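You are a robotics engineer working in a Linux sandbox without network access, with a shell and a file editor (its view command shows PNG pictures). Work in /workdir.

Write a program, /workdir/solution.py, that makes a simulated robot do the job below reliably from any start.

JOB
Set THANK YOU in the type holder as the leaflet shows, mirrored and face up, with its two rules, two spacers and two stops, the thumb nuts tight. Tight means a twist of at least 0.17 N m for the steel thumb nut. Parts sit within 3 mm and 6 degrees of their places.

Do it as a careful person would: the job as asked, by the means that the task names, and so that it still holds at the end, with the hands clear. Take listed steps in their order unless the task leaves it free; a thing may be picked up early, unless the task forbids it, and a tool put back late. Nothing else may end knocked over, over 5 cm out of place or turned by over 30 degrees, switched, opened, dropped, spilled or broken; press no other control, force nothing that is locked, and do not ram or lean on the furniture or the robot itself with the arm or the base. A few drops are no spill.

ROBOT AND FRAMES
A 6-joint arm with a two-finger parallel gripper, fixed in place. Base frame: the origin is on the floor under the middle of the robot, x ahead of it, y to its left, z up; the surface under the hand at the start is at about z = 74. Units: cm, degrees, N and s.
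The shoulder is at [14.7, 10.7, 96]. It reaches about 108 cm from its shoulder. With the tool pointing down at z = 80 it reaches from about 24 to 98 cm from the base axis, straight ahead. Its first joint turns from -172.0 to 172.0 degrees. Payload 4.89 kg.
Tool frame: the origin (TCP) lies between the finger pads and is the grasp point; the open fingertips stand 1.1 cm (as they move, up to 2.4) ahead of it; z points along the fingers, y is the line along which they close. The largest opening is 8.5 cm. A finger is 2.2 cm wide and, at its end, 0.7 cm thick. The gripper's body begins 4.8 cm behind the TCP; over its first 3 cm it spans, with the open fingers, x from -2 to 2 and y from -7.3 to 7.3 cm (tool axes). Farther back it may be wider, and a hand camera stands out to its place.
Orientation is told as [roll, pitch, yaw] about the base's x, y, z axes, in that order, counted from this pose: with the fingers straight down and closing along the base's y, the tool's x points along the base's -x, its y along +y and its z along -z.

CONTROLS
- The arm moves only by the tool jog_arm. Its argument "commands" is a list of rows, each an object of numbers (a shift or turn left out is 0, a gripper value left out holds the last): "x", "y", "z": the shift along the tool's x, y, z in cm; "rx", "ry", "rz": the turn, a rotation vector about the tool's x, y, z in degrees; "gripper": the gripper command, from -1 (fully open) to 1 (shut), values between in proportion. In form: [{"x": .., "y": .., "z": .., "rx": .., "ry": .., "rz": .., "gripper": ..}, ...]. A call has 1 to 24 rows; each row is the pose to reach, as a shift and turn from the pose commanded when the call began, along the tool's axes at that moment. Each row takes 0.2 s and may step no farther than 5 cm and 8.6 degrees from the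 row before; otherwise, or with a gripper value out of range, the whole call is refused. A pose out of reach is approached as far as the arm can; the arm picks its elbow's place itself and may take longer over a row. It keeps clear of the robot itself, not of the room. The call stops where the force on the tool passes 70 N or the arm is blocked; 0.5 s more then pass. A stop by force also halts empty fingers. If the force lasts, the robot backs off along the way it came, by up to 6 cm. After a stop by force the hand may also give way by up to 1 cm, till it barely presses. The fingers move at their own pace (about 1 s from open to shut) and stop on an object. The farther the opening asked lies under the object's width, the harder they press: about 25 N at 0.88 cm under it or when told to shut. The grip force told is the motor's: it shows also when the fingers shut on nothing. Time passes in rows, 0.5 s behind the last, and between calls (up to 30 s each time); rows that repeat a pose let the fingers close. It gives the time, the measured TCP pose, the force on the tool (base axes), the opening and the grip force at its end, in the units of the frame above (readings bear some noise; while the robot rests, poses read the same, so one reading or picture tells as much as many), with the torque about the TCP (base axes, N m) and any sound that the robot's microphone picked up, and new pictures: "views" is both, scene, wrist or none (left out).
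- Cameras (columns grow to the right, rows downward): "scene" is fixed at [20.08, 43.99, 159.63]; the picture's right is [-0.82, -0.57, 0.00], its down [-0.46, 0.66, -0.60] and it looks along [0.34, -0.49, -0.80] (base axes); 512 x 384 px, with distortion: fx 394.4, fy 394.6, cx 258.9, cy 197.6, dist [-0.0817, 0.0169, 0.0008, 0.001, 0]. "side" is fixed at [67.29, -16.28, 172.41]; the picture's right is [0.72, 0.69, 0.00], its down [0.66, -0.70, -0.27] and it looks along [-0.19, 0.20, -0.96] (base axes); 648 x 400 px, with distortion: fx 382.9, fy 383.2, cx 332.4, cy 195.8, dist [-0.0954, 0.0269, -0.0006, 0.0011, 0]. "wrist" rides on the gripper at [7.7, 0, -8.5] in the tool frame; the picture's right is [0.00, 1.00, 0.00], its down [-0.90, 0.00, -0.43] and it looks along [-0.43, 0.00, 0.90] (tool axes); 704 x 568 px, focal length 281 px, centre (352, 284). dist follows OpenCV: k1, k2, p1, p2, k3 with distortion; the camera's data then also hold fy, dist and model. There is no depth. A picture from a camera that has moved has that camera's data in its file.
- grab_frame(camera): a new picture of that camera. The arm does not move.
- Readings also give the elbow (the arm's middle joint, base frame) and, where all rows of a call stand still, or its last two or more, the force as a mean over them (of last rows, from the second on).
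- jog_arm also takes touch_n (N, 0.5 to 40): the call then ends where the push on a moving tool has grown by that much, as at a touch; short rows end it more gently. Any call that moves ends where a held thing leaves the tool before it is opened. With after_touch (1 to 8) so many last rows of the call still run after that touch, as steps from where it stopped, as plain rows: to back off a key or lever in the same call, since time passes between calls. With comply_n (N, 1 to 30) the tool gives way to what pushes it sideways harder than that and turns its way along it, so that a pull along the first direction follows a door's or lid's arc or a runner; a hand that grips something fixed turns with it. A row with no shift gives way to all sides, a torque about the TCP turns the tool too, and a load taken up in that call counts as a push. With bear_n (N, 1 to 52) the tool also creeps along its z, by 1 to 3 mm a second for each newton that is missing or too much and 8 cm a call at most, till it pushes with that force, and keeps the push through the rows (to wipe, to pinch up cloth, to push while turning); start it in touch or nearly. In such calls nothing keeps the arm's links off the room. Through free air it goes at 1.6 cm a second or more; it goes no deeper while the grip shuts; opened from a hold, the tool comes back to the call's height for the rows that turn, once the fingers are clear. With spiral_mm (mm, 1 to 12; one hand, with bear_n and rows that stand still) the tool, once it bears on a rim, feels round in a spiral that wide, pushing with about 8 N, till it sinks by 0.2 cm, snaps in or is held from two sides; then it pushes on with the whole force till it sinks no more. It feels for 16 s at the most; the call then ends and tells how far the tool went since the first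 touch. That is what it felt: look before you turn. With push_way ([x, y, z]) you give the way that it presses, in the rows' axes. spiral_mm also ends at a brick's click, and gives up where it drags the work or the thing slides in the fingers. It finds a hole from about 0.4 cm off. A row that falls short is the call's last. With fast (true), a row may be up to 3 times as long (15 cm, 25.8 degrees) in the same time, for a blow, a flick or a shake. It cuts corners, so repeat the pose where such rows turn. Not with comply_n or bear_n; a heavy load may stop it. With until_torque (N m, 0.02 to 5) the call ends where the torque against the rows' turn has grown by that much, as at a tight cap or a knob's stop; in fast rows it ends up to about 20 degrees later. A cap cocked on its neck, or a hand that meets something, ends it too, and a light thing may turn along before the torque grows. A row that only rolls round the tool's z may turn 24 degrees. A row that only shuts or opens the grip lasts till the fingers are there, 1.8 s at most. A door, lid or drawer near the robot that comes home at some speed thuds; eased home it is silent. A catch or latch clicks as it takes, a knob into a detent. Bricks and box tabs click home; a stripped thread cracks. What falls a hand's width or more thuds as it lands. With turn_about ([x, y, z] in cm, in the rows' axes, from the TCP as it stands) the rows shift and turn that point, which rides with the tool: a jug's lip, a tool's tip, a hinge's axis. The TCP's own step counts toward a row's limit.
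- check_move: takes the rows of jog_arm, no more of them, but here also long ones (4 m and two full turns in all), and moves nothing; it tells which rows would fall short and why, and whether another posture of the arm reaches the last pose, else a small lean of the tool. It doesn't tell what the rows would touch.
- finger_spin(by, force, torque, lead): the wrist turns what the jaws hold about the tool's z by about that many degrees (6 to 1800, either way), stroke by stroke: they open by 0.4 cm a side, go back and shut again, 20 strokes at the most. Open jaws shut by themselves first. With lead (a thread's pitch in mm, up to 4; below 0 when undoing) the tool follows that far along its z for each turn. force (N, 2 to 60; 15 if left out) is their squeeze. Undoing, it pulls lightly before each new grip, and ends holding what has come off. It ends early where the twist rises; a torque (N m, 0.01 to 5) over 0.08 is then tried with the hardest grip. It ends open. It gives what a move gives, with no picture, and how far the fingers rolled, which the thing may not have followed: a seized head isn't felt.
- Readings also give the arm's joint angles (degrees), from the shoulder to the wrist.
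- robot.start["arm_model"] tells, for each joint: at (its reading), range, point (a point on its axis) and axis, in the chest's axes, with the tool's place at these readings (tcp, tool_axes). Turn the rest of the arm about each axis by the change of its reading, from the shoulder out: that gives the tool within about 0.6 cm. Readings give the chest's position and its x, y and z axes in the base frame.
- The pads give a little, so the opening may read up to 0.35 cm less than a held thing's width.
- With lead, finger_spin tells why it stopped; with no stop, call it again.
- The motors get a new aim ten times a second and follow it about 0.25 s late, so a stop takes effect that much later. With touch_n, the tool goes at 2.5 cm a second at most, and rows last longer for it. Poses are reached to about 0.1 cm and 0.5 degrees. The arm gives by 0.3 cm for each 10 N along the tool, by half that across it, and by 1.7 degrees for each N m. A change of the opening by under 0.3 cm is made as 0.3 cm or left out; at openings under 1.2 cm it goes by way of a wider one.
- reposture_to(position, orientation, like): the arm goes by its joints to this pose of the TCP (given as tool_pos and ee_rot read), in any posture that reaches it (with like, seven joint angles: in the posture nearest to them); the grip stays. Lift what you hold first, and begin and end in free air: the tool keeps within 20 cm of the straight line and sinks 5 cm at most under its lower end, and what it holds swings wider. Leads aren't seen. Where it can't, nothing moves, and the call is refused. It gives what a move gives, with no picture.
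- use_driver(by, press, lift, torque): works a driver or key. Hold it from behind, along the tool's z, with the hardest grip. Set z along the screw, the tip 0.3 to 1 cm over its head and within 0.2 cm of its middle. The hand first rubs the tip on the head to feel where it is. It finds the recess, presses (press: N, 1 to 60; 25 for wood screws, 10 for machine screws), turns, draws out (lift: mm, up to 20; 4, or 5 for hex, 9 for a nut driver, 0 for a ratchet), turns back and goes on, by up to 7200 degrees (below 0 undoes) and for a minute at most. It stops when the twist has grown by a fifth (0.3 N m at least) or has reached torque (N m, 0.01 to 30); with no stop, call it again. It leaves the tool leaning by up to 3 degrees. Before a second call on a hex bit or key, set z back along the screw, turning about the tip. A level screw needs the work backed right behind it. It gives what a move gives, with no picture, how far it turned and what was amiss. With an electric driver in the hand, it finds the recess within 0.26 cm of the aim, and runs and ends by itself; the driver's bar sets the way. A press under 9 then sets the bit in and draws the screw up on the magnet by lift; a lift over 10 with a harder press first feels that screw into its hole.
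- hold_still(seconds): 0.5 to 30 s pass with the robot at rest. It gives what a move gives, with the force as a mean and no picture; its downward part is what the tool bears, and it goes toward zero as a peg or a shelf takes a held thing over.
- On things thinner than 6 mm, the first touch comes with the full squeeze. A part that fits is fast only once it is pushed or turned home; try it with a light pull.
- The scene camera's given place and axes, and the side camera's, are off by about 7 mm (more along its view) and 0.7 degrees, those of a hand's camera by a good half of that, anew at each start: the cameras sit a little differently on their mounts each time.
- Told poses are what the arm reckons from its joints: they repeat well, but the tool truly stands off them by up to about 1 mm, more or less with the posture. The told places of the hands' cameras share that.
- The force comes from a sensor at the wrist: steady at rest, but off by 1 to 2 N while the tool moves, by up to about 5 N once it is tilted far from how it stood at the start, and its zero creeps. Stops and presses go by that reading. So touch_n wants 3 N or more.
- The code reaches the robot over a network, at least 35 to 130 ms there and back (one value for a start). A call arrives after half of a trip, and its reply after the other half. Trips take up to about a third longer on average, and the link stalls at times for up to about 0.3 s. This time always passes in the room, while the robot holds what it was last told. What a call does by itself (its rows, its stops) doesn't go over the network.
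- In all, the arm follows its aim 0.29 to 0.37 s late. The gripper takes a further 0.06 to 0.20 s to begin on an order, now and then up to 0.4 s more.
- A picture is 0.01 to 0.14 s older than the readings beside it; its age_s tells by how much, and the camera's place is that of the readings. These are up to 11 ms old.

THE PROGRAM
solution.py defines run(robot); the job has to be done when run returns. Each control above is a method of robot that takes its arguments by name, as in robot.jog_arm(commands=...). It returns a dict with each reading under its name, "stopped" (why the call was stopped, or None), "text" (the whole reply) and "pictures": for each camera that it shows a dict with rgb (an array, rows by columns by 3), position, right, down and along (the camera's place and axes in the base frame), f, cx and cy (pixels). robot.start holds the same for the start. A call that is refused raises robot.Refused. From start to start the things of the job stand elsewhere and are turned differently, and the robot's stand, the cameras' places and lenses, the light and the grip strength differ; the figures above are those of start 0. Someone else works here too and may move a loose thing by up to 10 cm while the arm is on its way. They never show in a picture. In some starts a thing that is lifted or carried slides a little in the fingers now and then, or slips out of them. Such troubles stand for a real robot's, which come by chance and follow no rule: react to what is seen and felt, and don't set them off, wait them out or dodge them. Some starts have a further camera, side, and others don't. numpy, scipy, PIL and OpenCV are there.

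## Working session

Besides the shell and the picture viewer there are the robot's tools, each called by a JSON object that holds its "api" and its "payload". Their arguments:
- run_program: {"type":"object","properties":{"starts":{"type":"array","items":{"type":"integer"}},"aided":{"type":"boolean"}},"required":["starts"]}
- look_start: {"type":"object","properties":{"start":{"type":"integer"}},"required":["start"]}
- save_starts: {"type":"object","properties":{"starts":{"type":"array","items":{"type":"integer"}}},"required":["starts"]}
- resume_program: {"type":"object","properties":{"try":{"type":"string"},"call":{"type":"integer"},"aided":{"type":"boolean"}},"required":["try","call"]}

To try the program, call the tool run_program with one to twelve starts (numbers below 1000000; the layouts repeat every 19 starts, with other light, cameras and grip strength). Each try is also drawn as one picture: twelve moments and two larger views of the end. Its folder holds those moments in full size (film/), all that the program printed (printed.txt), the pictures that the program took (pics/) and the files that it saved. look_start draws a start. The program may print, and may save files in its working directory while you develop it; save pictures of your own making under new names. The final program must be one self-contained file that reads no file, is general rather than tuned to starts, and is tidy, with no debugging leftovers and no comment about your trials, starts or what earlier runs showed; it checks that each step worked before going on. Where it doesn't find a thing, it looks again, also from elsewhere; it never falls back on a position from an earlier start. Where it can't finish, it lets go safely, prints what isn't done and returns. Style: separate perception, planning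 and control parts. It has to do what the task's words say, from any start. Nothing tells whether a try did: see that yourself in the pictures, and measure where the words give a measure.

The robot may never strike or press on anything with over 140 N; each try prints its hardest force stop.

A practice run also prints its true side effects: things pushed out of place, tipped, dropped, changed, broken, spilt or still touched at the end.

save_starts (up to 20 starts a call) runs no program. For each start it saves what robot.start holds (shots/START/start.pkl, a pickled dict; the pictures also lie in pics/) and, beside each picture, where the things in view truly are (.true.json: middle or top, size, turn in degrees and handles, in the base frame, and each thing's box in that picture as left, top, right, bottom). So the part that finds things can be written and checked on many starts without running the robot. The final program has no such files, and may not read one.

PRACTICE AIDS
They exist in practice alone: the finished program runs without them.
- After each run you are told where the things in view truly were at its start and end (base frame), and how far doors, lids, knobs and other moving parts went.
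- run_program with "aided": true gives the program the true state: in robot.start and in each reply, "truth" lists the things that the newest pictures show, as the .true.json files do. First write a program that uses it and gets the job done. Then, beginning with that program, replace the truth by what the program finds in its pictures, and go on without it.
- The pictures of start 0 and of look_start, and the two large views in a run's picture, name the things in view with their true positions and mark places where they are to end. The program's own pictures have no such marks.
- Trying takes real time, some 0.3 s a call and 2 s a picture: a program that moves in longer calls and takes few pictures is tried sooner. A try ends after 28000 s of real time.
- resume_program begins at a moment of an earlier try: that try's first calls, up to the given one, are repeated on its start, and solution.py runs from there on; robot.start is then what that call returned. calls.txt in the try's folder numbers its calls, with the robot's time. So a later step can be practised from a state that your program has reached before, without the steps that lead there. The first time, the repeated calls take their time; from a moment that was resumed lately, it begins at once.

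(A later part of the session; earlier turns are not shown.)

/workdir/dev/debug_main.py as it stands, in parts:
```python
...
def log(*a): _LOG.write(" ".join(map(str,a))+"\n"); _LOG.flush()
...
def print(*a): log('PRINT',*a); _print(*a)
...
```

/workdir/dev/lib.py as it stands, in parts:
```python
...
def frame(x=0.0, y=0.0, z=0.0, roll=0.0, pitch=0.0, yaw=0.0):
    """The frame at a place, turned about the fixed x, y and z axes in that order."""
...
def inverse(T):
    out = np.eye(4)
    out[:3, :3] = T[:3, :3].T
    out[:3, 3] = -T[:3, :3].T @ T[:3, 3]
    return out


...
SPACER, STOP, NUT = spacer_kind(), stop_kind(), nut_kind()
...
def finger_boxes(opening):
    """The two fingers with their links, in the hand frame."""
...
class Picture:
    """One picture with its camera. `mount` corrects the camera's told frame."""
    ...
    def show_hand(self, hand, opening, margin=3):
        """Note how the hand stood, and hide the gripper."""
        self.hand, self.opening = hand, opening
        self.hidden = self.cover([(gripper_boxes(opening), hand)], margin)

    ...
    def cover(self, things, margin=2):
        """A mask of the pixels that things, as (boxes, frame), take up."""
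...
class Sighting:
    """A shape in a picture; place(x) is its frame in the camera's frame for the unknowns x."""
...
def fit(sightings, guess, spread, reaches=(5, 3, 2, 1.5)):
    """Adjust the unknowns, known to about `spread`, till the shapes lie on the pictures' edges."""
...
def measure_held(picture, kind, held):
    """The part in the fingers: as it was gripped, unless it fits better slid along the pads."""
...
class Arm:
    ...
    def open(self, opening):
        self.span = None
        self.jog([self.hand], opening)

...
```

View /tmp/sp.png

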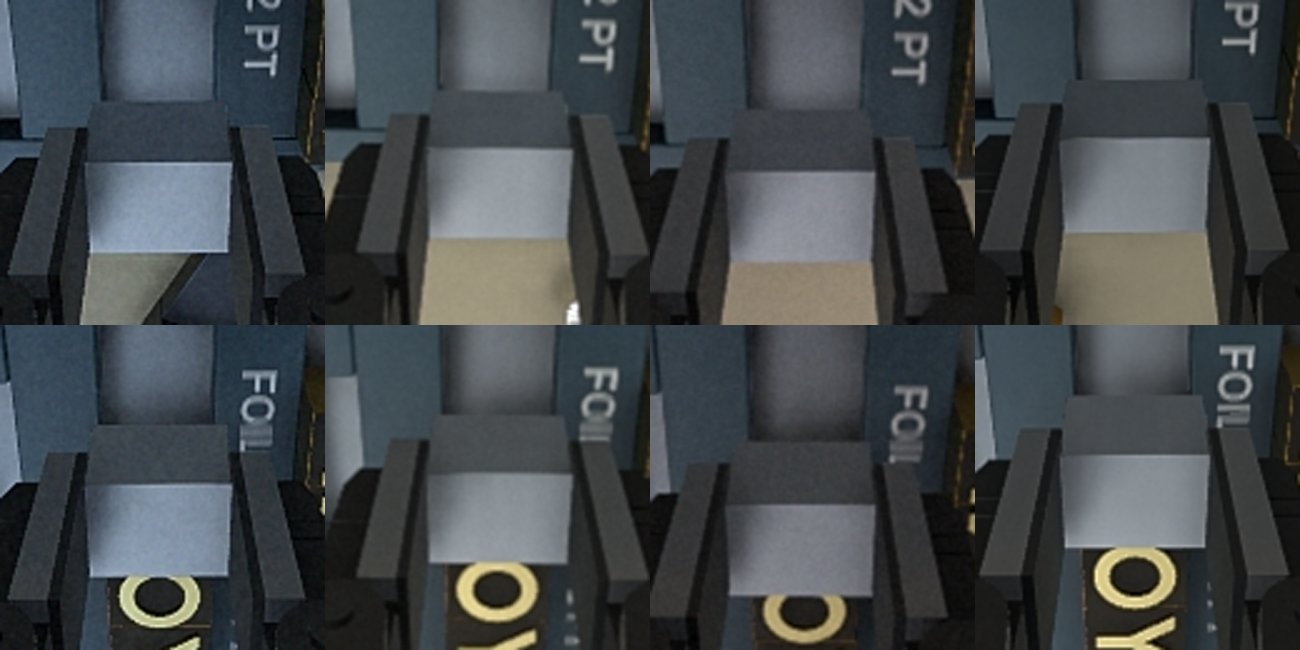

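```bash
cd /workdir && cat > dev/t_spacer.py <<'E'
import pickle,glob,cv2,json,sys,numpy as np
from lib import *
def pics(run):
    d=pickle.load(open(f'{run}/log.pkl','rb'))
    fs=sorted(glob.glob(f'{run}/pics/*_wrist.png'),key=lambda f:int(f.split('/')[-1].split('_')[0]))
    fs=fs[len(fs)-len(d['pics']):]
    for f,p in zip(fs,d['pics']):
        def load(f=f,p=p):
            T=p['told']; P=Picture(dict(rgb=cv2.imread(f)[...,::-1],f=p['f'],cx=352,cy=284,right=T[:3,0],down=T[:3,1],along=T[:3,2],position=T[:3,3]),d['mount']); P.show_hand(p['hand'],p['opening']); return P
        yield p,load,d
if __name__=='__main__':
  for run in sorted(glob.glob('/workdir/runs/02[16]_*')):
    out=[]
    for p,load,d in pics(run):
        if p['held'] and p['held'][0]=='spacer':
            P=load(); T=measure_held(P,SPACER,p['held'][1]).frame
            hidden=P.cover([(finger_boxes(P.opening),P.hand)],0)
            seen=inverse(P.camera)@T
            s=Sighting(P,SPACER.shape,lambda x: seen@frame(x[0],x[1],x[2],yaw=x[5])@np.diag([1+x[3]/1.98,1,1+x[4]/1.95,1]),hidden)
            r=fit([s],np.zeros(6),(0.1,0.1,0.02,0.1,0.1,0.3),(2,1.5,1.5))
            out.append('%d: L%+.3f h%+.3f z%+.3f'%(p['tag'],r.x[3],r.x[4],r.x[2]))
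    print(run[-11:],' | '.join(out))
E
cd dev && python t_spacer.py
```

```text
021_start19 5: L-0.041 h+0.010 z-0.000 | 9: L-0.004 h-0.018 z+0.000
021_start20 5: L-0.015 h-0.018 z+0.000 | 9: L-0.012 h-0.001 z-0.000
021_start21 5: L-0.017 h-0.033 z+0.000 | 9: L+0.021 h-0.003 z+0.000
021_start22 5: L-0.020 h+0.002 z-0.000 | 9: L+0.027 h-0.031 z+0.001
021_start23 5: L-0.015 h-0.011 z-0.000 | 9: L+0.009 h-0.010 z+0.000
021_start24 5: L-0.012 h-0.021 z+0.000 | 9: L-0.029 h+0.011 z-0.001
021_start25 5: L-0.030 h+0.011 z-0.001 | 9: L+0.006 h+0.020 z-0.000
021_start26 5: L-0.011 h-0.003 z-0.000 | 9: L+0.001 h-0.027 z+0.000
021_start27 5: L-0.049 h+0.002 z-0.000 | 9: L-0.006 h-0.006 z-0.000
021_start28 5: L-0.029 h-0.008 z-0.000 | 9: L-0.010 h-0.021 z-0.000
026_start10 5: L-0.004 h-0.002 z-0.000 | 9: L-0.004 h-0.012 z+0.000
026_start11 5: L-0.003 h-0.040 z+0.000 | 9: L-0.009 h-0.006 z-0.000
026_start12 5: L+0.000 h-0.008 z+0.000 | 9: L-0.033 h+0.017 z-0.001
026_start13 5: L-0.034 h+0.018 z-0.000 | 9: L+0.000 h-0.016 z+0.000
026_start14 5: L-0.016 h-0.031 z+0.000 | 9: L+0.031 h-0.033 z+0.001
026_start15 5: L-0.032 h-0.004 z-0.001 | 9: L-0.004 h-0.002 z-0.000
026_start16 
026_start17 5: L-0.018 h-0.019 z-0.000 | 9: L+0.005 h-0.014 z+0.000
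```

```bash
cd /workdir; wc -l src/*; cat dev/mk.sh; cat src/h_job.py
```

```text
  136 src/a_geometry.py
  286 src/b_models.py
  226 src/c_vision.py
  453 src/d_finding.py
   86 src/e_kinematics.py
  309 src/f_planning.py
  101 src/g_arm.py
  433 src/h_job.py
 2030 total
#!/bin/bash
cd /workdir; cat src/[a-h]_*.py > dev/lib.py; cp dev/lib.py solution.py
if [ "$1" != final ]; then cat dev/debug_main.py >> solution.py; fi
python -c "import ast;ast.parse(open('/workdir/solution.py').read())"
# ======================================================================================
# Control: the job
# ======================================================================================

TABLE_Z = 74.0
ATTEMPTS = 10
SNUG_TWIST, SURE_TWIST, FULL_TWIST = 0.14, 0.185, 0.22  # N m
CALIBRATION_VIEWS = ((-3, 0, 20, 0, 0), (0, 1, 24, 90, 20), (3, 0, 20, 180, 0), (0, -7, 18, 90, -18))
SURVEY_VIEWS = ((0, -24), (-27, -24), (-27, -7), (-27, 9), (0, 7), (27, 9), (27, -7), (27, -24))
SEARCH_VIEWS = ((38, -14), (38, 4), (33, 16), (14, 2), (-14, 2), (-33, 14), (-38, -2), (-38, -20),
                (-18, -32), (-14, -15), (14, -15), (18, -32))

INSPECTION_VIEWS = ((0.7, 0, 90), (-0.7, 0, 90), (0, -0.7, 0), (0, 0.7, 0))


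class Job:
    def __init__(self, robot):
        self.robot = robot
        self.arm = Arm(robot)
        self.steps, self.done, self.flaws = leaflet_steps(), [], []
        self.table = self.scene = self.planner = None
        self.held = self.grip = None    # the part in the fingers, in the hand's frame, and how it is held
        self.near = None                # where the part in work has left the fingers, or should have been
        self.room = 0.0                 # the room that the fingers ask for since they last bumped into something

    # ---- Looking around --------------------------------------------------------------

    def spot_holder(self):
        """A rough frame of the holder from the fixed cameras; the arm steps aside if need be."""
        arm, start = self.arm, self.arm.hand
        pictures = {name: data for name, data in self.robot.start["pictures"].items() if name != "wrist"}
        for swing in (30, -30, None):
            for data in pictures.values():
                score, holder = guess_holder(Picture(data), np.array([50.0, 0.0]), 100, 0.6,
                                             TABLE_Z, range(0, 360, 5))
                if score > 0.72:
                    return holder
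            if swing:
                column = frame(*arm.kinematics.column)
                arm.move(column @ frame(z=10, yaw=swing) @ inverse(column) @ start)
                pictures = {name: self.robot.grab_frame(camera=name)["pictures"][name] for name in pictures}
        raise Trouble("the holder was not found")

    def view_holder(self, holder, x, y, height, turn, pitch):
        """A picture from a point near the holder's middle."""
        eye = apply(holder @ HOLDER_MIDDLE, (x, y, height))
        self.arm.move(viewpoint(self.arm.kinematics, eye, yaw_of(holder) + turn, pitch), opening=FULL_OPENING)
        return self.arm.look()

    def survey(self):
        """Calibrate the wrist camera on the holder, then find the leaflets and the parts."""
        arm, holder = self.arm, self.spot_holder()
        pictures, guesses = [], []
        for view in ((0, -3, 30, 90, 0),) + CALIBRATION_VIEWS:
            picture = self.view_holder(holder, *view)
            score, guess = guess_holder(picture, (holder @ HOLDER_MIDDLE)[:2, 3], 22, 0.25, TABLE_Z,
                                        yaw_of(holder) + np.arange(-9, 10, 1.5))
            if score > 0.55:
                holder = guesses[0] if guesses else guess
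                pictures.append(picture)
                guesses.append(guess)
        if len(pictures) < 3:
            raise Trouble("the wrist camera does not find the holder")
        arm.mount, holder, _ = calibrate(pictures, *first_estimate(pictures, guesses))
        wide = [self.view_holder(holder, x, y, 30, 90, 0) for x, y in SURVEY_VIEWS]
        arm.mount, holder, support = calibrate(pictures + wide, arm.mount, holder)
        if support < 0.6:
            raise Trouble("the holder could not be measured")
        for picture in pictures + wide:
            picture.camera = picture.told @ arm.mount
            picture.show_hand(picture.hand, picture.opening)
        self.table = Table(holder, pictures[0])
        self.table.find_leaflets(pictures + wide)
        self.scene = Scene(self.table)
        self.planner = Planner(arm.kinematics, self.scene)
        for picture in pictures[:1] + wide:
            self.scene.update(picture, picture.eye[:2], 26)

    def go(self, goal, opening=None):
        arm = self.arm
        shift = arm.CARRY_SHIFT if arm.span else arm.FREE_SHIFT
        arm.follow(self.planner.route(arm.hand, arm.joints, goal, shift), opening)

    def look_at(self, point, height, turn=90):
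        self.go(self.planner.view(point, height, yaw_of(self.table.holder) + turn), FULL_OPENING)
        picture = self.arm.look()
        self.scene.update(picture, picture.eye[:2], height)
        return picture

    def inspect(self, kind, place, overview):
        """Look at a place from four sides; returns the part of a kind that lies there, or None."""
        holder, pictures = self.table.holder, [overview]
        height = max(17.0, 12.5 + kind.length)
        for x, y, turn in INSPECTION_VIEWS:
            eye = place + height * holder[:2, :2] @ (x, y)
            self.go(self.planner.view(eye, height, yaw_of(holder) + turn), FULL_OPENING)
            pictures.append(self.arm.look())
        return locate(kind, pictures, self.scene, place)

    def search(self, kind):
        """Look for a part that may lie anyhow: first where it was last, then all over the table."""
        scene, examined = self.scene, []
        others = [part for part in scene.loose if part.kind is kind]
        views = [] if self.near is None else [(self.near, 23, 90), (self.near, 30, 0)]
        views += [(apply(self.table.middle, (x, y, 0))[:2], 24, 90) for x, y in SEARCH_VIEWS]
        for point, height, turn in views:
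            picture = self.look_at(point, height, turn)
            new = [part for part in scene.loose
                   if part.kind is kind and not any(part.overlaps(other) for other in others)]
            if new and kind.metal != "steel":  # steel parts look much the same when they are tipped over
                return max(new, key=lambda part: part.quality)
            scene.loose = [part for part in scene.loose if part not in new]
            places = [part.middle[:2] for part in new] + unexplained(picture, scene, kind, 0.8 * height)
            if point is self.near:
                places = [place for place in places if math.dist(place, point) < 13]
            places = sorted(places, key=lambda place: math.dist(place, point))[:3]
            best = None
            for place in places + [point] * (point is self.near):
                if all(math.dist(place, other) > 2.0 for other in examined):
                    examined.append(place)
                    found = filter(None, (best, self.inspect(kind, place, picture)))
                    best = max(found, key=lambda part: part.quality, default=None)
                    if best and best.quality > 0.6:
                        break
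            if best and best.quality > (0.4 if point is self.near else 0.55):
                scene.loose.append(best)
                scene.note_clutter(picture, best.middle[:2], 11)
                return best
        raise Missing(f"no loose {kind.name} was found")

    def find(self, kind):
        """The part to work with next."""
        known = [part for part in self.scene.loose if part.kind is kind]
        if self.near is not None or not known:
            return self.search(kind)
        return min(known, key=lambda part: distance(part.frame, self.table.middle))

    # ---- Taking parts and putting them down ------------------------------------------

    def plan_grasp(self, part):
        grasp = self.planner.grasp(part, self.arm.hand, self.room)
        if grasp is None and not part.inspected:
            self.look_at(part.frame[:2, 3], 20)
            part = self.scene.nearest(part)
            grasp = self.planner.grasp(part, self.arm.hand, self.room)
        if grasp is None:
            self.scene.clutter = np.zeros((0, 2))
            grasp = self.planner.grasp(part, self.arm.hand, self.room)
        if grasp is None:
            self.room = 0.0
            self.drag(part)
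            raise Trouble(f"the {part.kind.name} could not be grasped where it lay")
        return part, grasp

    def drag(self, part):
        """Draw a part that is hemmed in toward the open, with the shut fingers on its top."""
        arm = self.arm
        hand, shift = self.planner.way_out(part, arm.hand)
        self.go(raised(hand, 6), opening=0.0)
        if arm.feel((0, 0, -7.2), force=4, step=0.35):
            arm.jog([frame(*share * shift) @ arm.hand for share in np.linspace(0, 1, 11)], bear_n=6)
        arm.rise(6)

    def approach(self, part):
        """Hover over a part and look at it till its place is sure; returns it and its grasp."""
        arm, earlier = self.arm, None
        for _ in range(4):
            part, grasp = self.plan_grasp(part)
            step = inverse(arm.hand) @ grasp.hover
            if earlier and np.linalg.norm(step[:3, 3]) < 1.5 and abs(yaw_of(step)) < 20:
                return part, grasp
            self.go(grasp.hover, grasp.opening)
            if part.inspected:
                return part, grasp
            self.scene.update(arm.look(), part.frame[:2, 3], 11)
            part, earlier = self.scene.nearest(part), grasp
        raise Trouble(f"the {part.kind.name} does not stay in sight")

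    def pick(self, part):
        """Take a part and lift it."""
        arm, name = self.arm, part.kind.name
        self.near = part.middle[:2]
        try:
            part, grasp = self.approach(part)
        finally:
            self.scene.forget(part)
        self.near = part.middle[:2]
        arm.move(grasp.backed_off(max(3.5, part.heights[1] - part.middle[2] + 2)), opening=grasp.opening)
        way = grasp.hover[:3, 3] - grasp.hand[:3, 3]
        if arm.feel(way / way[2] * (grasp.hand[2, 3] - arm.hand[2, 3]), force=6, step=0.35):
            self.room += 0.12
            if grasp.grip.final or arm.hand[2, 3] > grasp.hand[2, 3] + 0.45:
                raise Trouble(f"the fingers touched something beside the {name}")
            arm.rise(0.1)
        if not arm.grip(grasp.grip.span):
            raise Trouble(f"the fingers missed the {name}")
        self.room = 0.0
        x, _, z = (inverse(arm.hand) @ grasp.hand)[:3, 3]
        self.held, self.grip = Part(part.kind, frame(x, 0, z) @ inverse(grasp.grip.hand)), grasp.grip
        self.lift()

    def held_frame(self):
        return self.arm.hand @ self.held.frame

    def over_table(self, T):
        """How high over the table the held part is, were it at the frame T."""
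        return Part(self.held.kind, T).heights[0] - self.table.z

    def lift(self):
        self.arm.rise(max(1.0, carry_height(self.held.kind) - self.over_table(self.held_frame())))

    def carry(self, T):
        """Bring the held part over a frame, at carrying height."""
        self.go(raised(T, carry_height(self.held.kind) - self.over_table(T)) @ inverse(self.held.frame))

    def let_go(self, gap=0.8, rise=4.0):
        arm = self.arm
        self.near, self.held = (arm.hand @ frame(z=-1.5))[:2, 3], None
        arm.open(min(arm.opening + gap, FULL_OPENING))
        arm.rise(rise)

    def put_down(self):
        """Lay the held part on a free place of the table, as upright as the grip allows."""
        arm = self.arm
        if self.over_table(self.held_frame()) < 3.5:
            self.lift()
        for place in itertools.islice(self.planner.free_places(self.held, self.grip.rest, arm.hand), 0, 5, 2):
            self.carry(place)
            arm.feel((0, 0, -0.8 - self.over_table(self.held_frame())), force=4, step=0.2)
            if self.over_table(self.held_frame()) < 1.2:
                self.let_go(gap=1.6, rise=9.0)
                return
            self.lift()
        raise Trouble("there is no free place on the table")

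    # ---- Setting parts in the holder -------------------------------------------------

    def sight(self, step):
        """Measure the held part and the holder in one picture; returns the step's frame."""
        picture = self.arm.look()
        seen = measure_held(picture, step.kind, self.held.frame)
        if seen.quality < 0.45:
            raise Trouble(f"the {step.kind.name} is not seen well in the fingers")
        if step.kind is NUT and distance(seen.frame, self.held_frame()) > 0.2:
            raise Trouble("the nut has slid in the fingers")
        self.held.frame = inverse(self.arm.hand) @ seen.frame
        if tilt_of(self.held.frame) > 8:
            raise Trouble(f"the {step.kind.name} has turned in the fingers")
        return measure_holder(picture, self.table.holder, self.scene.set + [seen]) @ step.place

    def sink(self, level, slack, forces):
        """Lower the held part to a level, or `slack` short of it; tells whether it got there."""
        for force in forces:
            self.arm.feel((0, 0, level - self.held_frame()[2, 3]), force, step=0.15)
            if self.held_frame()[2, 3] < level + slack:
                return True
        return False

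    def lowest_level(self, target):
        """How low the held part can be brought before it meets the floor or the fingers the rails."""
        tip = -self.held.frame[2, 3] - finger_reach(self.arm.opening)
        return target[2, 3] + max(0.0, RAIL_Z - FLOOR_Z - tip)

    def push_up(self, target, level, beyond):
        """Slide the held part along the holder, at a level, till it meets the wall or its neighbour."""
        for force in (4, 6, 8):
            short = -(inverse(target) @ self.held_frame())[0, 3]
            if short < 0.12:
                break
            shift = target[:3, 0] * (short + beyond) + (0, 0, level - self.held_frame()[2, 3])
            self.arm.feel(shift, force, step=0.15)

    def slide_in(self, target):
        """Lower a letter or spacer into its channel and push it up to its neighbour."""
        self.arm.aim(raised(target @ frame(-0.6), RAIL_Z - FLOOR_Z + 0.35) @ inverse(self.held.frame), 0.07)
        if not self.sink(self.lowest_level(target) + 0.1, 0.25, (3.5, 5, 7)):
            return False
        self.push_up(target, self.lowest_level(target) + 0.15, 0.3)
        return True

    def slip_on(self, target):
        """Lower a stop or a nut over its stud."""
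        floor = target[2, 3] - (STOP_FLAT if self.held.kind is NUT else 0)
        above = raised(target, floor + STUD_Z - FLOOR_Z + 0.35 - target[2, 3])
        self.arm.aim(above @ inverse(self.held.frame), 0.035)
        if self.held.kind is NUT:
            return self.sink(floor + THREAD_Z - FLOOR_Z - 0.25, 0.43, (4, 7, 10))
        return self.sink(self.lowest_level(target) - 0.1, 0.4, (3.5, 5, 7))

    def tip_in(self, target):
        """Dip one end of a rule in its slot, slide it to the end wall and lay the rule down."""
        arm, end, depth, tilt = self.arm, frame(RULE.length / 2), 0.6, 6.0
        tipped = target @ frame(-1.1) @ end @ frame(pitch=tilt) @ inverse(end)
        arm.aim(raised(tipped, RAIL_Z - FLOOR_Z + 0.35) @ inverse(self.held.frame), 0.05)
        level = tipped[2, 3] + RAIL_Z - FLOOR_Z - depth
        if not self.sink(level, 0.2, (3.5, 5)):
            return False
        self.push_up(target, level, 0.7)
        at_wall = end @ frame(z=depth)
        pivot = frame(*-0.06 * target[:3, 0]) @ self.held_frame() @ at_wall
        arm.jog([pivot @ frame(pitch=pitch) @ inverse(self.held.frame @ at_wall)
                 for pitch in np.linspace(0, -tilt, 13)[1:]], touch_n=5)
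        return (tilt_of(self.held_frame()) < 1.5
                and self.sink(self.lowest_level(target) - 0.1, 0.35, (3.5, 5)))

    def insert(self, step):
        """Bring the held part into its place, measuring anew after each miss."""
        kind = step.kind
        way_in = {RULE: self.tip_in, STOP: self.slip_on, NUT: self.slip_on}.get(kind, self.slide_in)
        place = self.table.holder @ step.place
        for x, y in ((0, 0), (0, 0), (0.07, 0.05), (-0.07, -0.05), (-0.05, 0.07), (0.05, -0.07)):
            self.carry(place if way_in == self.slip_on else place @ frame(-0.6))
            if way_in(self.sight(step) @ frame(x, y)):
                return
            self.lift()
        raise Trouble(f"the {kind.name} does not go in")

    def tighten(self, stud):
        """Run the nut on a stud down, and turn it till the twist is reached."""
        arm, wide = self.arm, NUT.width + 0.9
        for tip in (0.8, 0.4, 0.4, 0.4):
            z = self.table.z + RAIL_Z + tip + finger_reach(NUT.width)
            arm.move(frame(*stud, z, yaw=yaw_of(self.table.holder)), opening=wide)
            if arm.spin(900, SNUG_TWIST):
                break
            if arm.stopped:
                raise Trouble("the nut is not on its stud")
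        else:
            raise Trouble("the nut does not run down")
        twists = (arm.spin(240, twist) for twist in (FULL_TWIST,) + 5 * (SURE_TWIST,))
        if not any(twist >= SURE_TWIST for twist in twists):
            self.flaws.append("a nut is run down, but the fingers slip before it feels tight")

    def seen_in_place(self, step, picture):
        """Whether a picture shows the step's part in its place."""
        expected = Part(step.kind, self.table.holder @ step.place)
        place = measure_holder(picture, self.table.holder, self.scene.set + [expected]) @ step.place
        seen = measure_part(picture, step.kind, place, (0.3, 0.2, 0.01, 0.1, 0.1, 2), picture.hidden,
                            self.scene.screens(place))
        return seen.quality > 0.5 and distance(seen.frame, place) < 0.2

    def confirm(self, step):
        """Make sure that a part is in its place, with a second look from above if need be."""
        place = self.table.holder @ step.place
        if not (self.seen_in_place(step, self.arm.look())
                or self.seen_in_place(step, self.look_at(place[:2, 3], 17))):
            raise Trouble(f"the {step.kind.name} is not seen in its place")

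    def attempt(self, step):
        """Take a part, stand it up if it has fallen over, and set it."""
        arm, kind = self.arm, step.kind
        for _ in range(6):
            if self.held:
                self.put_down()
            part = self.find(kind)
            if step.holds(part, self.table.holder):
                self.scene.forget(part)
                if kind is NUT:
                    self.go(frame(*part.middle[:2], self.table.z + 9, yaw=yaw_of(self.table.holder)))
                    self.tighten(part.middle[:2])
                    self.let_go()
                return
            self.pick(part)
            if self.grip.final:
                break
        else:
            raise Trouble(f"the {kind.name} does not come to stand upright")
        self.insert(step)
        if kind is NUT:
            stud = self.held_frame()[:2, 3]
            self.let_go(gap=0.9, rise=0.0)
            self.tighten(stud)
        self.let_go()
        self.confirm(step)

    def carry_out(self, step):
        """Attempt a step till it has worked."""
        self.near = None
        for _ in range(ATTEMPTS):
            try:
                self.attempt(step)
            except Missing:
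                raise
            except Trouble as trouble:
                print(f"{step}: {trouble}")
                if self.held and not self.arm.span:
                    self.let_go(rise=9.0)
                elif not self.held:
                    self.withdraw()
            else:
                self.scene.set.append(Part(step.kind, self.table.holder @ step.place))
                self.done.append(step)
                return
        raise Trouble(f"the {step} could not be set")

    def withdraw(self):
        """Take the empty fingers up, clear of the parts."""
        arm = self.arm
        if arm.hand[2, 3] < self.table.z + 12:
            arm.open(min(arm.opening + 0.8, FULL_OPENING))
            arm.rise(self.table.z + 14 - arm.hand[2, 3])

    def release(self):
        """Empty the fingers: on a free place if there is one, else on what lies below."""
        try:
            self.put_down()
        except Trouble:
            if self.arm.span:
                self.arm.feel((0, 0, -self.over_table(self.held_frame())), force=4)
            self.let_go()

    def finish(self):
        """Put down what is still held, take the hand clear and tell what is not done."""
        try:
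            if self.arm.span:
                self.release()
            self.arm.rise(10)
        except Trouble as trouble:
            print("The hand may not be clear:", trouble)
        left = [str(step) for step in self.steps if step not in self.done] + self.flaws
        print("Not done: " + "; ".join(left) if left else "THANK YOU is set.")


def run(robot):
    job = Job(robot)
    try:
        job.survey()
        for step in job.steps:
            job.carry_out(step)
    except Trouble as trouble:
        print("Stopped:", trouble)
    finally:
        job.finish()
```

```bash
cd /workdir; cat src/a_geometry.py src/b_models.py
```

```text
"""Set THANK YOU in the foil type holder, in the order that its leaflet shows.

Lengths are in cm, angles in degrees, forces in N. A frame is a 4 x 4 matrix. The frame
of a part has its origin in the middle of its underside and z up. The hand frame lies at
the TCP: x points away from the wrist camera, y is the line of closing, z points up the arm.
"""
import functools
import itertools
import math
import re
from dataclasses import dataclass

import cv2
import numpy as np
from scipy import ndimage
from scipy.spatial.transform import Rotation


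class Trouble(Exception):
    """A step did not work out."""


class Slipped(Trouble):
    """The held part has left the fingers."""


class Missing(Trouble):
    """A part is nowhere to be seen."""


# ======================================================================================
# Geometry
# ======================================================================================

def frame(x=0.0, y=0.0, z=0.0, roll=0.0, pitch=0.0, yaw=0.0):
    """The frame at a place, turned about the fixed x, y and z axes in that order."""
    a, b, c = math.radians(roll), math.radians(pitch), math.radians(yaw)
    sa, ca, sb, cb, sc, cc = (math.sin(a), math.cos(a), math.sin(b), math.cos(b),
                              math.sin(c), math.cos(c))
    return np.array([[cc * cb, cc * sb * sa - sc * ca, cc * sb * ca + sc * sa, x],
                     [sc * cb, sc * sb * sa + cc * ca, sc * sb * ca - cc * sa, y],
                     [-sb, cb * sa, cb * ca, z],
                     [0.0, 0.0, 0.0, 1.0]])


def coordinates(T):
    """x, y, z, roll, pitch, yaw of a frame: the inverse of frame()."""
    turn = (math.atan2(T[2, 1], T[2, 2]), -math.asin(np.clip(T[2, 0], -1, 1)),
            math.atan2(T[1, 0], T[0, 0]))
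    return np.r_[T[:3, 3], np.degrees(turn)]


def inverse(T):
    out = np.eye(4)
    out[:3, :3] = T[:3, :3].T
    out[:3, 3] = -T[:3, :3].T @ T[:3, 3]
    return out


def apply(T, points):
    return np.asarray(points, float) @ T[:3, :3].T + T[:3, 3]


def yaw_of(T):
    return math.degrees(math.atan2(T[1, 0], T[0, 0]))


def wrap(angle, period=360.0):
    return (angle + period / 2) % period - period / 2


def tilt_of(T):
    return math.degrees(math.acos(np.clip(T[2, 2], -1, 1)))


def raised(T, height):
    return frame(z=height) @ T


def distance(A, B):
    """How far apart two frames are, seen from above."""
    return float(np.linalg.norm(A[:2, 3] - B[:2, 3]))


def turned(matrix):
    T = np.eye(4)
    T[:3, :3] = matrix
    return T


QUARTER_TURNS = [turned(np.round(matrix)) for matrix in Rotation.create_group("O").as_matrix()]


def corners(box):
    """The corners of a box (x0, x1, y0, y1, z0, z1)."""
    return np.array([(x, y, z) for x in box[0:2] for y in box[2:4] for z in box[4:6]], float)


def lid_points(box, spacing):
    """A grid of points on the upper face of a box."""
    x0, x1, y0, y1, _, z = box
    x, y = np.meshgrid(np.linspace(x0, x1, math.ceil((x1 - x0) / spacing) + 1),
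                       np.linspace(y0, y1, math.ceil((y1 - y0) / spacing) + 1))
    return np.c_[x.ravel(), y.ravel(), np.full(x.size, z)]


def centred_box(length, width, top, bottom=0.0):
    return (-length / 2, length / 2, -width / 2, width / 2, bottom, top)


def mirrored_boxes(box):
    x0, x1, y0, y1, z0, z1 = box
    return [box, (x0, x1, -y1, -y0, z0, z1)]


def arc(x, y, radius, start=0.0, end=360.0, steps=24):
    angles = np.radians(np.linspace(start, end, steps + 1))
    return [(x + radius * math.cos(a), y + radius * math.sin(a)) for a in angles]


def box_distance(points, box):
    """The signed distance of points from a box, below 0 inside it."""
    beyond = np.maximum(np.array(box[::2]) - points, points - np.array(box[1::2]))
    return np.linalg.norm(np.maximum(beyond, 0), axis=-1) + np.minimum(beyond.max(-1), 0)


def in_view(points, eye, boxes):
    """Which points an eye sees past some boxes."""
    ray = eye - points
    ray[np.abs(ray) < 1e-9] = 1e-9
    boxes = np.array(boxes)[:, None]
    near, far = (boxes[..., ::2] + 0.01 - points) / ray, (boxes[..., 1::2] - 0.01 - points) / ray
    enter, leave = np.minimum(near, far).max(-1), np.maximum(near, far).min(-1)
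    return ((enter >= leave) | (leave <= 0)).all(0)


# ======================================================================================
# Models of the things and of the hand
# ======================================================================================

class Shape:
    """A rigid thing: the boxes that it fills and points along the edges that it shows."""

    def __init__(self, boxes, spacing=0.15):
        self.boxes = list(boxes)
        self.spacing = spacing
        self.surface = np.concatenate([lid_points(box, 0.45) for box in boxes])
        self.points = np.zeros((0, 3))
        self.tangents = np.zeros((0, 3))
        self.lighter = np.zeros((0, 3))
        self.edge = np.zeros(0, int)

    def line(self, start, end, lighter=(0, 0, 0), margin=0.1):
        """Add a straight edge; `lighter` points to its lighter side and is as long as that is sure."""
        start, end = np.array(start, float), np.array(end, float)
        length = np.linalg.norm(end - start)
        tangent = (end - start) / length
        count = max(1, round((length - 2 * margin) / np.linalg.norm(tangent * self.spacing)))
        along = margin + (np.arange(count) + 0.5) / count * (length - 2 * margin)
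        self._add(start + along[:, None] * tangent, tangent, lighter)
        return self

    def circle(self, x, y, z, radius, inside=0):
        """Add a level circle that is lighter (1) or darker (-1) inside, or either (0)."""
        angles = np.linspace(0, 2 * np.pi, max(16, int(6 * radius / self.spacing)), False)
        out = np.c_[np.cos(angles), np.sin(angles), 0 * angles]
        self._add((x, y, z) + radius * out, np.cross((0, 0, 1), out), -inside * out)
        return self

    def outline(self, polygon, z, inside=0):
        """Add a level polygon, given with its inside on the left."""
        for a, b in zip(polygon, polygon[1:] + polygon[:1]):
            length = math.dist(a, b)
            if length > 0.05:
                left = np.array([a[1] - b[1], b[0] - a[0], 0]) / length
                self.line((*a, z), (*b, z), inside * left, 0.08 if length > 0.3 else 0)
        return self

    def top(self, box, inside=0):
        x0, x1, y0, y1, _, z = box
        return self.outline([(x0, y0), (x1, y0), (x1, y1), (x0, y1)], z, inside)

    def sides(self, box):
        """Add the upright and the lower edges of a box."""
        x0, x1, y0, y1, z0, z1 = box
        plan = [(x0, y0), (x1, y0), (x1, y1), (x0, y1)]
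        for corner in plan:
            self.line((*corner, z0), (*corner, z1))
        return self.outline(plan, z0)

    def _add(self, points, tangents, lighter):
        number = self.edge[-1] + 1 if len(self.edge) else 0
        self.points = np.r_[self.points, points]
        self.tangents = np.r_[self.tangents, np.broadcast_to(tangents, points.shape)]
        self.lighter = np.r_[self.lighter, np.broadcast_to(lighter, points.shape)]
        self.edge = np.r_[self.edge, np.full(len(points), number)]

    def faces(self):
        """Points on all faces of the boxes, with their outward normals."""
        points, normals = [], []
        for box in self.boxes:
            low, high = np.array(box[::2]), np.array(box[1::2])
            for axis, side, a, b in itertools.product(range(3), (-1, 1), (-0.55, 0, 0.55), (-0.55, 0.55)):
                points.append((low + high) / 2 + np.roll((side, a, b), axis) * (high - low) / 2)
                normals.append(np.roll((side, 0, 0), axis))
        return np.array(points), np.array(normals, float)

    def visible_from(self, eye):
        return in_view(self.points, eye, self.boxes)


# The holder's frame lies on the table, under the middle of the end wall's inner face.
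# x runs along the channels toward that wall and y from the second line to the first.
FLOOR_Z, RAIL_Z, THREAD_Z, STUD_Z = 0.6, 1.6, 2.1, 2.85
PLATE_X, RAIL_X, SLOT_X, STUD_X, WALL_X = -18.0, -16.21, -10.17, -14.95, 0.95
CHANNEL_Y, SLOT_Y, EDGE_Y = (0.98, 3.62), (5.575, 6.96), 7.78
LINE_Y, RULE_Y = np.mean(CHANNEL_Y), np.mean(SLOT_Y)
HOLDER_MIDDLE = frame((PLATE_X + WALL_X) / 2)


def holder_shape():
    (c0, c1), (s0, s1) = CHANNEL_Y, SLOT_Y
    boxes = [(PLATE_X, WALL_X, -EDGE_Y, EDGE_Y, 0, FLOOR_Z),
             (0, WALL_X, -EDGE_Y, EDGE_Y, 0, RAIL_Z), (RAIL_X, WALL_X, -c0, c0, 0, RAIL_Z)]
    for box in ((RAIL_X, WALL_X, c1, s0, 0, RAIL_Z), (RAIL_X, WALL_X, s1, EDGE_Y, 0, RAIL_Z),
                (RAIL_X, SLOT_X, c1, EDGE_Y, 0, RAIL_Z),
                (STUD_X - 0.3, STUD_X + 0.3, LINE_Y - 0.3, LINE_Y + 0.3, 0, STUD_Z)):
        boxes += mirrored_boxes(box)
    shape = Shape(boxes, spacing=0.3)
    across = [(WALL_X, -EDGE_Y, EDGE_Y, RAIL_Z), (PLATE_X, -EDGE_Y, EDGE_Y, FLOOR_Z),
              (RAIL_X, -c0, c0, RAIL_Z)]
    for side in (1, -1):
        for x0, x1, y, z in ((RAIL_X, 0, c0, RAIL_Z), (RAIL_X, 0, c1, RAIL_Z),
                             (RAIL_X, 0, c0, FLOOR_Z), (RAIL_X, 0, c1, FLOOR_Z),
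                             (SLOT_X, 0, s0, RAIL_Z), (SLOT_X, 0, s1, RAIL_Z),
                             (SLOT_X, 0, s0, FLOOR_Z), (SLOT_X, 0, s1, FLOOR_Z),
                             (RAIL_X, WALL_X, EDGE_Y, RAIL_Z), (PLATE_X, WALL_X, EDGE_Y, 0)):
            shape.line((x0, side * y, z), (x1, side * y, z), margin=0.2)
        across += [(x, side * y0, side * y1, z) for x, y0, y1, z in (
            (RAIL_X, c1, EDGE_Y, RAIL_Z), (SLOT_X, s0, s1, RAIL_Z), (0, c0, c1, RAIL_Z),
            (0, c0, c1, FLOOR_Z), (0, s0, s1, RAIL_Z))]
    for x, y0, y1, z in across:
        shape.line((x, y0, z), (x, y1, z), margin=0.2)
    return shape


HOLDER = holder_shape()
LEAFLET_SLOPE, LEAFLET_LENGTH = 60.0, 30.0


def symmetric(right_half):
    return right_half + [(-x, y) for x, y in right_half[::-1]]


CAP = 0.965
GLYPHS = {  # the outlines of the mirrored faces, with the bright metal on their left
    "T": [symmetric([(.185, -CAP), (.185, .61), (.735, .61), (.735, CAP)])],
    "H": [symmetric([(.52, -.19), (.52, -CAP), (.89, -CAP), (.89, CAP), (.52, CAP), (.52, .19)])],
    "A": [symmetric([(.39, -.555), (.565, -CAP), (.97, -CAP), (.2, CAP)]),
          [(-.27, -.225), (0, .46), (.27, -.225)]],
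    "N": [[(-.915, -CAP), (-.46, -CAP), (.545, .46), (.545, -CAP), (.915, -CAP), (.915, CAP),
           (.47, CAP), (-.545, -.46), (-.545, CAP), (-.915, CAP)]],
    "K": [[(-.81, -CAP), (-.345, -CAP), (.185, -.215), (.435, -.225), (.435, -CAP), (.81, -CAP),
           (.81, CAP), (.435, CAP), (.435, .05), (-.355, CAP), (-.81, CAP), (-.07, .09)]],
    "Y": [[(-.185, -CAP), (.185, -CAP), (.185, -.11), (.85, CAP), (.45, CAP), (0, .235),
           (-.45, CAP), (-.85, CAP), (-.185, -.11)]],
    "O": [arc(0, 0, 1.0, steps=32), arc(0, 0, .625, steps=24)[::-1]],
    "U": [arc(0, -.2, .78, 180, 360, 14) + [(.78, CAP), (.405, CAP)]
          + arc(0, -.2, .405, 360, 180, 8) + [(-.405, CAP), (-.78, CAP)]],
    "E": [[(-.72, -CAP), (.72, -CAP), (.72, CAP), (-.72, CAP), (-.72, .61), (.35, .61),
           (.35, .185), (-.55, .185), (-.55, -.185), (.35, -.185), (.35, -.61), (-.72, -.61)]],
    "L": [[(-.67, -CAP), (.67, -CAP), (.67, CAP), (.3, CAP), (.3, -.61), (-.67, -.61)]],
}


@dataclass(eq=False)
class Kind:
    """A sort of part. It looks the same after a turn by `period`."""
    name: str
    length: float
    width: float
    height: float
    shape: Shape
    period: float
    metal: str

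    @property
    def box(self):
        return centred_box(self.length, self.width, self.height)

    @property
    def middle(self):
        return frame(z=self.height / 2)

    @property
    def half(self):
        return np.array([self.length, self.width, self.height]) / 2

    def turned(self, T, turn):
        """The frame T of such a part, turned about the part's middle."""
        return T @ self.middle @ turn @ inverse(self.middle)


BODY, SHOULDER, TYPE_HIGH, BEVEL = 2.54, 2.16, 2.34, 0.02
STOP_HOLE, STOP_STEP, STOP_FLAT = -1.85, 1.55, 0.9
NUT_RADIUS, COLLAR_RADIUS, COLLAR, BORE = 1.14, 0.9, 0.24, 0.33
THREAD_PITCH = 1.0  # mm
STRIPE = [(-4.9, -0.12), (4.9, -0.12), (4.9, 0.12), (-4.9, 0.12)]


def type_kind(name, length, width, face, period):
    """A brass block with a dark shoulder and a bright, raised face."""
    body = centred_box(length - 2 * BEVEL, width - 2 * BEVEL, SHOULDER)
    shape = Shape([body], spacing=0.15 if length < 5 else (0.35, 0.07, 0.2)).top(body, inside=-0.4).sides(body)
    for polygon in face:
        shape.outline(polygon, TYPE_HIGH, inside=1)
    return Kind(name, length, width, TYPE_HIGH, shape, period, "brass")


def spacer_kind():
    body = centred_box(1.98, BODY, 1.95)
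    shape = Shape([body]).top(body, inside=1).sides(body)
    return Kind("spacer", 1.98, BODY, 1.95, shape, 180, "steel")


def stop_kind():
    flat, raised = centred_box(5.85, 2.5, STOP_FLAT), (STOP_STEP, 2.925, -1.25, 1.25, 0, 1.95)
    shape = Shape([flat, raised]).top((flat[0], STOP_STEP, *flat[2:])).top(raised).sides(flat)
    for x, y, z in corners(raised)[1::2]:
        shape.line((x, y, STOP_FLAT), (x, y, z))
    return Kind("stop", 5.9, BODY, 1.95, shape.circle(STOP_HOLE, 0, STOP_FLAT, BORE), 360, "black")


def nut_kind():
    size, height = 2 * NUT_RADIUS, 1.3
    shape = Shape([centred_box(size, size, height, COLLAR), centred_box(1.4, 1.4, height)], spacing=0.1)
    shape.circle(0, 0, height, NUT_RADIUS).circle(0, 0, height, BORE, inside=-1)
    shape.circle(0, 0, COLLAR, NUT_RADIUS - 0.03).circle(0, 0, 0, COLLAR_RADIUS).circle(0, 0, 0.02, BORE, inside=-1)
    return Kind("nut", size, size, height, shape, 1, "steel")


LETTERS = {name: type_kind(name, length, BODY, GLYPHS[name], 180 if name in "HNO" else 360)
           for name, length in zip("THANKYOUEL", (1.75, 2.04, 2.2, 2.12, 1.9, 1.96, 2.28, 1.81, 1.69, 1.6))}
RULE = type_kind("rule", 10.0, 1.27, [STRIPE], 180)
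SPACER, STOP, NUT = spacer_kind(), stop_kind(), nut_kind()


@dataclass(eq=False)
class Part:
    """A part as it was seen: how well it matched, from how far away, and whether from all sides."""
    kind: Kind
    frame: np.ndarray
    quality: float = 1.0
    range: float = 0.0
    inspected: bool = False

    @property
    def solid(self):
        return self.kind.shape.boxes, self.frame

    @property
    def middle(self):
        return (self.frame @ self.kind.middle)[:3, 3]

    @property
    def heights(self):
        """The levels of the lowest and the highest corner."""
        z = apply(self.frame, corners(self.kind.box))[:, 2]
        return z.min(), z.max()

    def plain(self, reference):
        """The same part in the plainest of the frames that it cannot be told apart in."""
        kind, T = self.kind, self.frame
        if kind is SPACER:
            T = min((kind.turned(T, frame(pitch=90 * i)) for i in range(4)), key=tilt_of)
        if kind is NUT:
            level = np.cross(T[:3, 2], (0, 0, 1)) if abs(T[2, 2]) < 0.98 else reference[:3, 0]
            x, y, _ = level @ T[:3, :3]
            T = T @ frame(yaw=math.degrees(math.atan2(y, x)))
        return Part(kind, T, self.quality, self.range, self.inspected)

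    def overlaps(self, other):
        points = apply(inverse(self.frame) @ other.frame, other.kind.shape.surface)
        return box_distance(points, centred_box(self.kind.length, self.kind.width, 9, -9)).min() < -0.35

    def supersedes(self, earlier):
        """Whether this sighting is to replace an earlier one at about its place."""
        turn = wrap(yaw_of(self.frame) - yaw_of(earlier.frame), self.kind.period)
        if self.kind is earlier.kind and distance(self.frame, earlier.frame) < 0.3 and abs(turn) < 3:
            return self.quality / self.range > 0.8 * earlier.quality / earlier.range
        return self.quality - self.range / 100 > earlier.quality - earlier.range / 100 - 0.1


CAMERA_IN_HAND = np.array([-7.7, 0.0, 8.5])
FINGER_HALF, FINGER_THICK, FULL_OPENING = 1.1, 0.75, 8.5
PALM = [(-2.0, 2.0, -7.3, 7.3, 4.6, 8.0), (-4.2, 4.2, -6.5, 6.5, 7.8, 14.0)]
HAND_BODY = PALM + [(-6, 6, -6, 6, 14, 30), (-10.2, -4.0, -2.5, 2.5, 7.2, 12.5)]  # with wrist and camera


def finger_reach(opening):
    """How far the fingertips stand ahead of the TCP; they swing on links as they close."""
    return math.sqrt(5.715 ** 2 - (opening / 2 - 0.52) ** 2) - 3.24


def finger_boxes(opening):
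    """The two fingers with their links, in the hand frame."""
    y, tip = opening / 2, -finger_reach(opening)
    return sum((mirrored_boxes(box) for box in (
        (-FINGER_HALF, FINGER_HALF, y, y + FINGER_THICK, tip, tip + 3.8),
        (-0.8, 0.8, y, y + 1.35, tip + 1.3, tip + 3.8),
        (-1.95, 1.95, y, y + 1.9, tip + 3.6, tip + 7.0),
        (-1.4, 1.4, y, y + 3.6, tip + 4.4, tip + 7.0))), [])


def gripper_boxes(opening):
    return finger_boxes(opening) + PALM


def hand_boxes(opening):
    return finger_boxes(opening) + HAND_BODY
```

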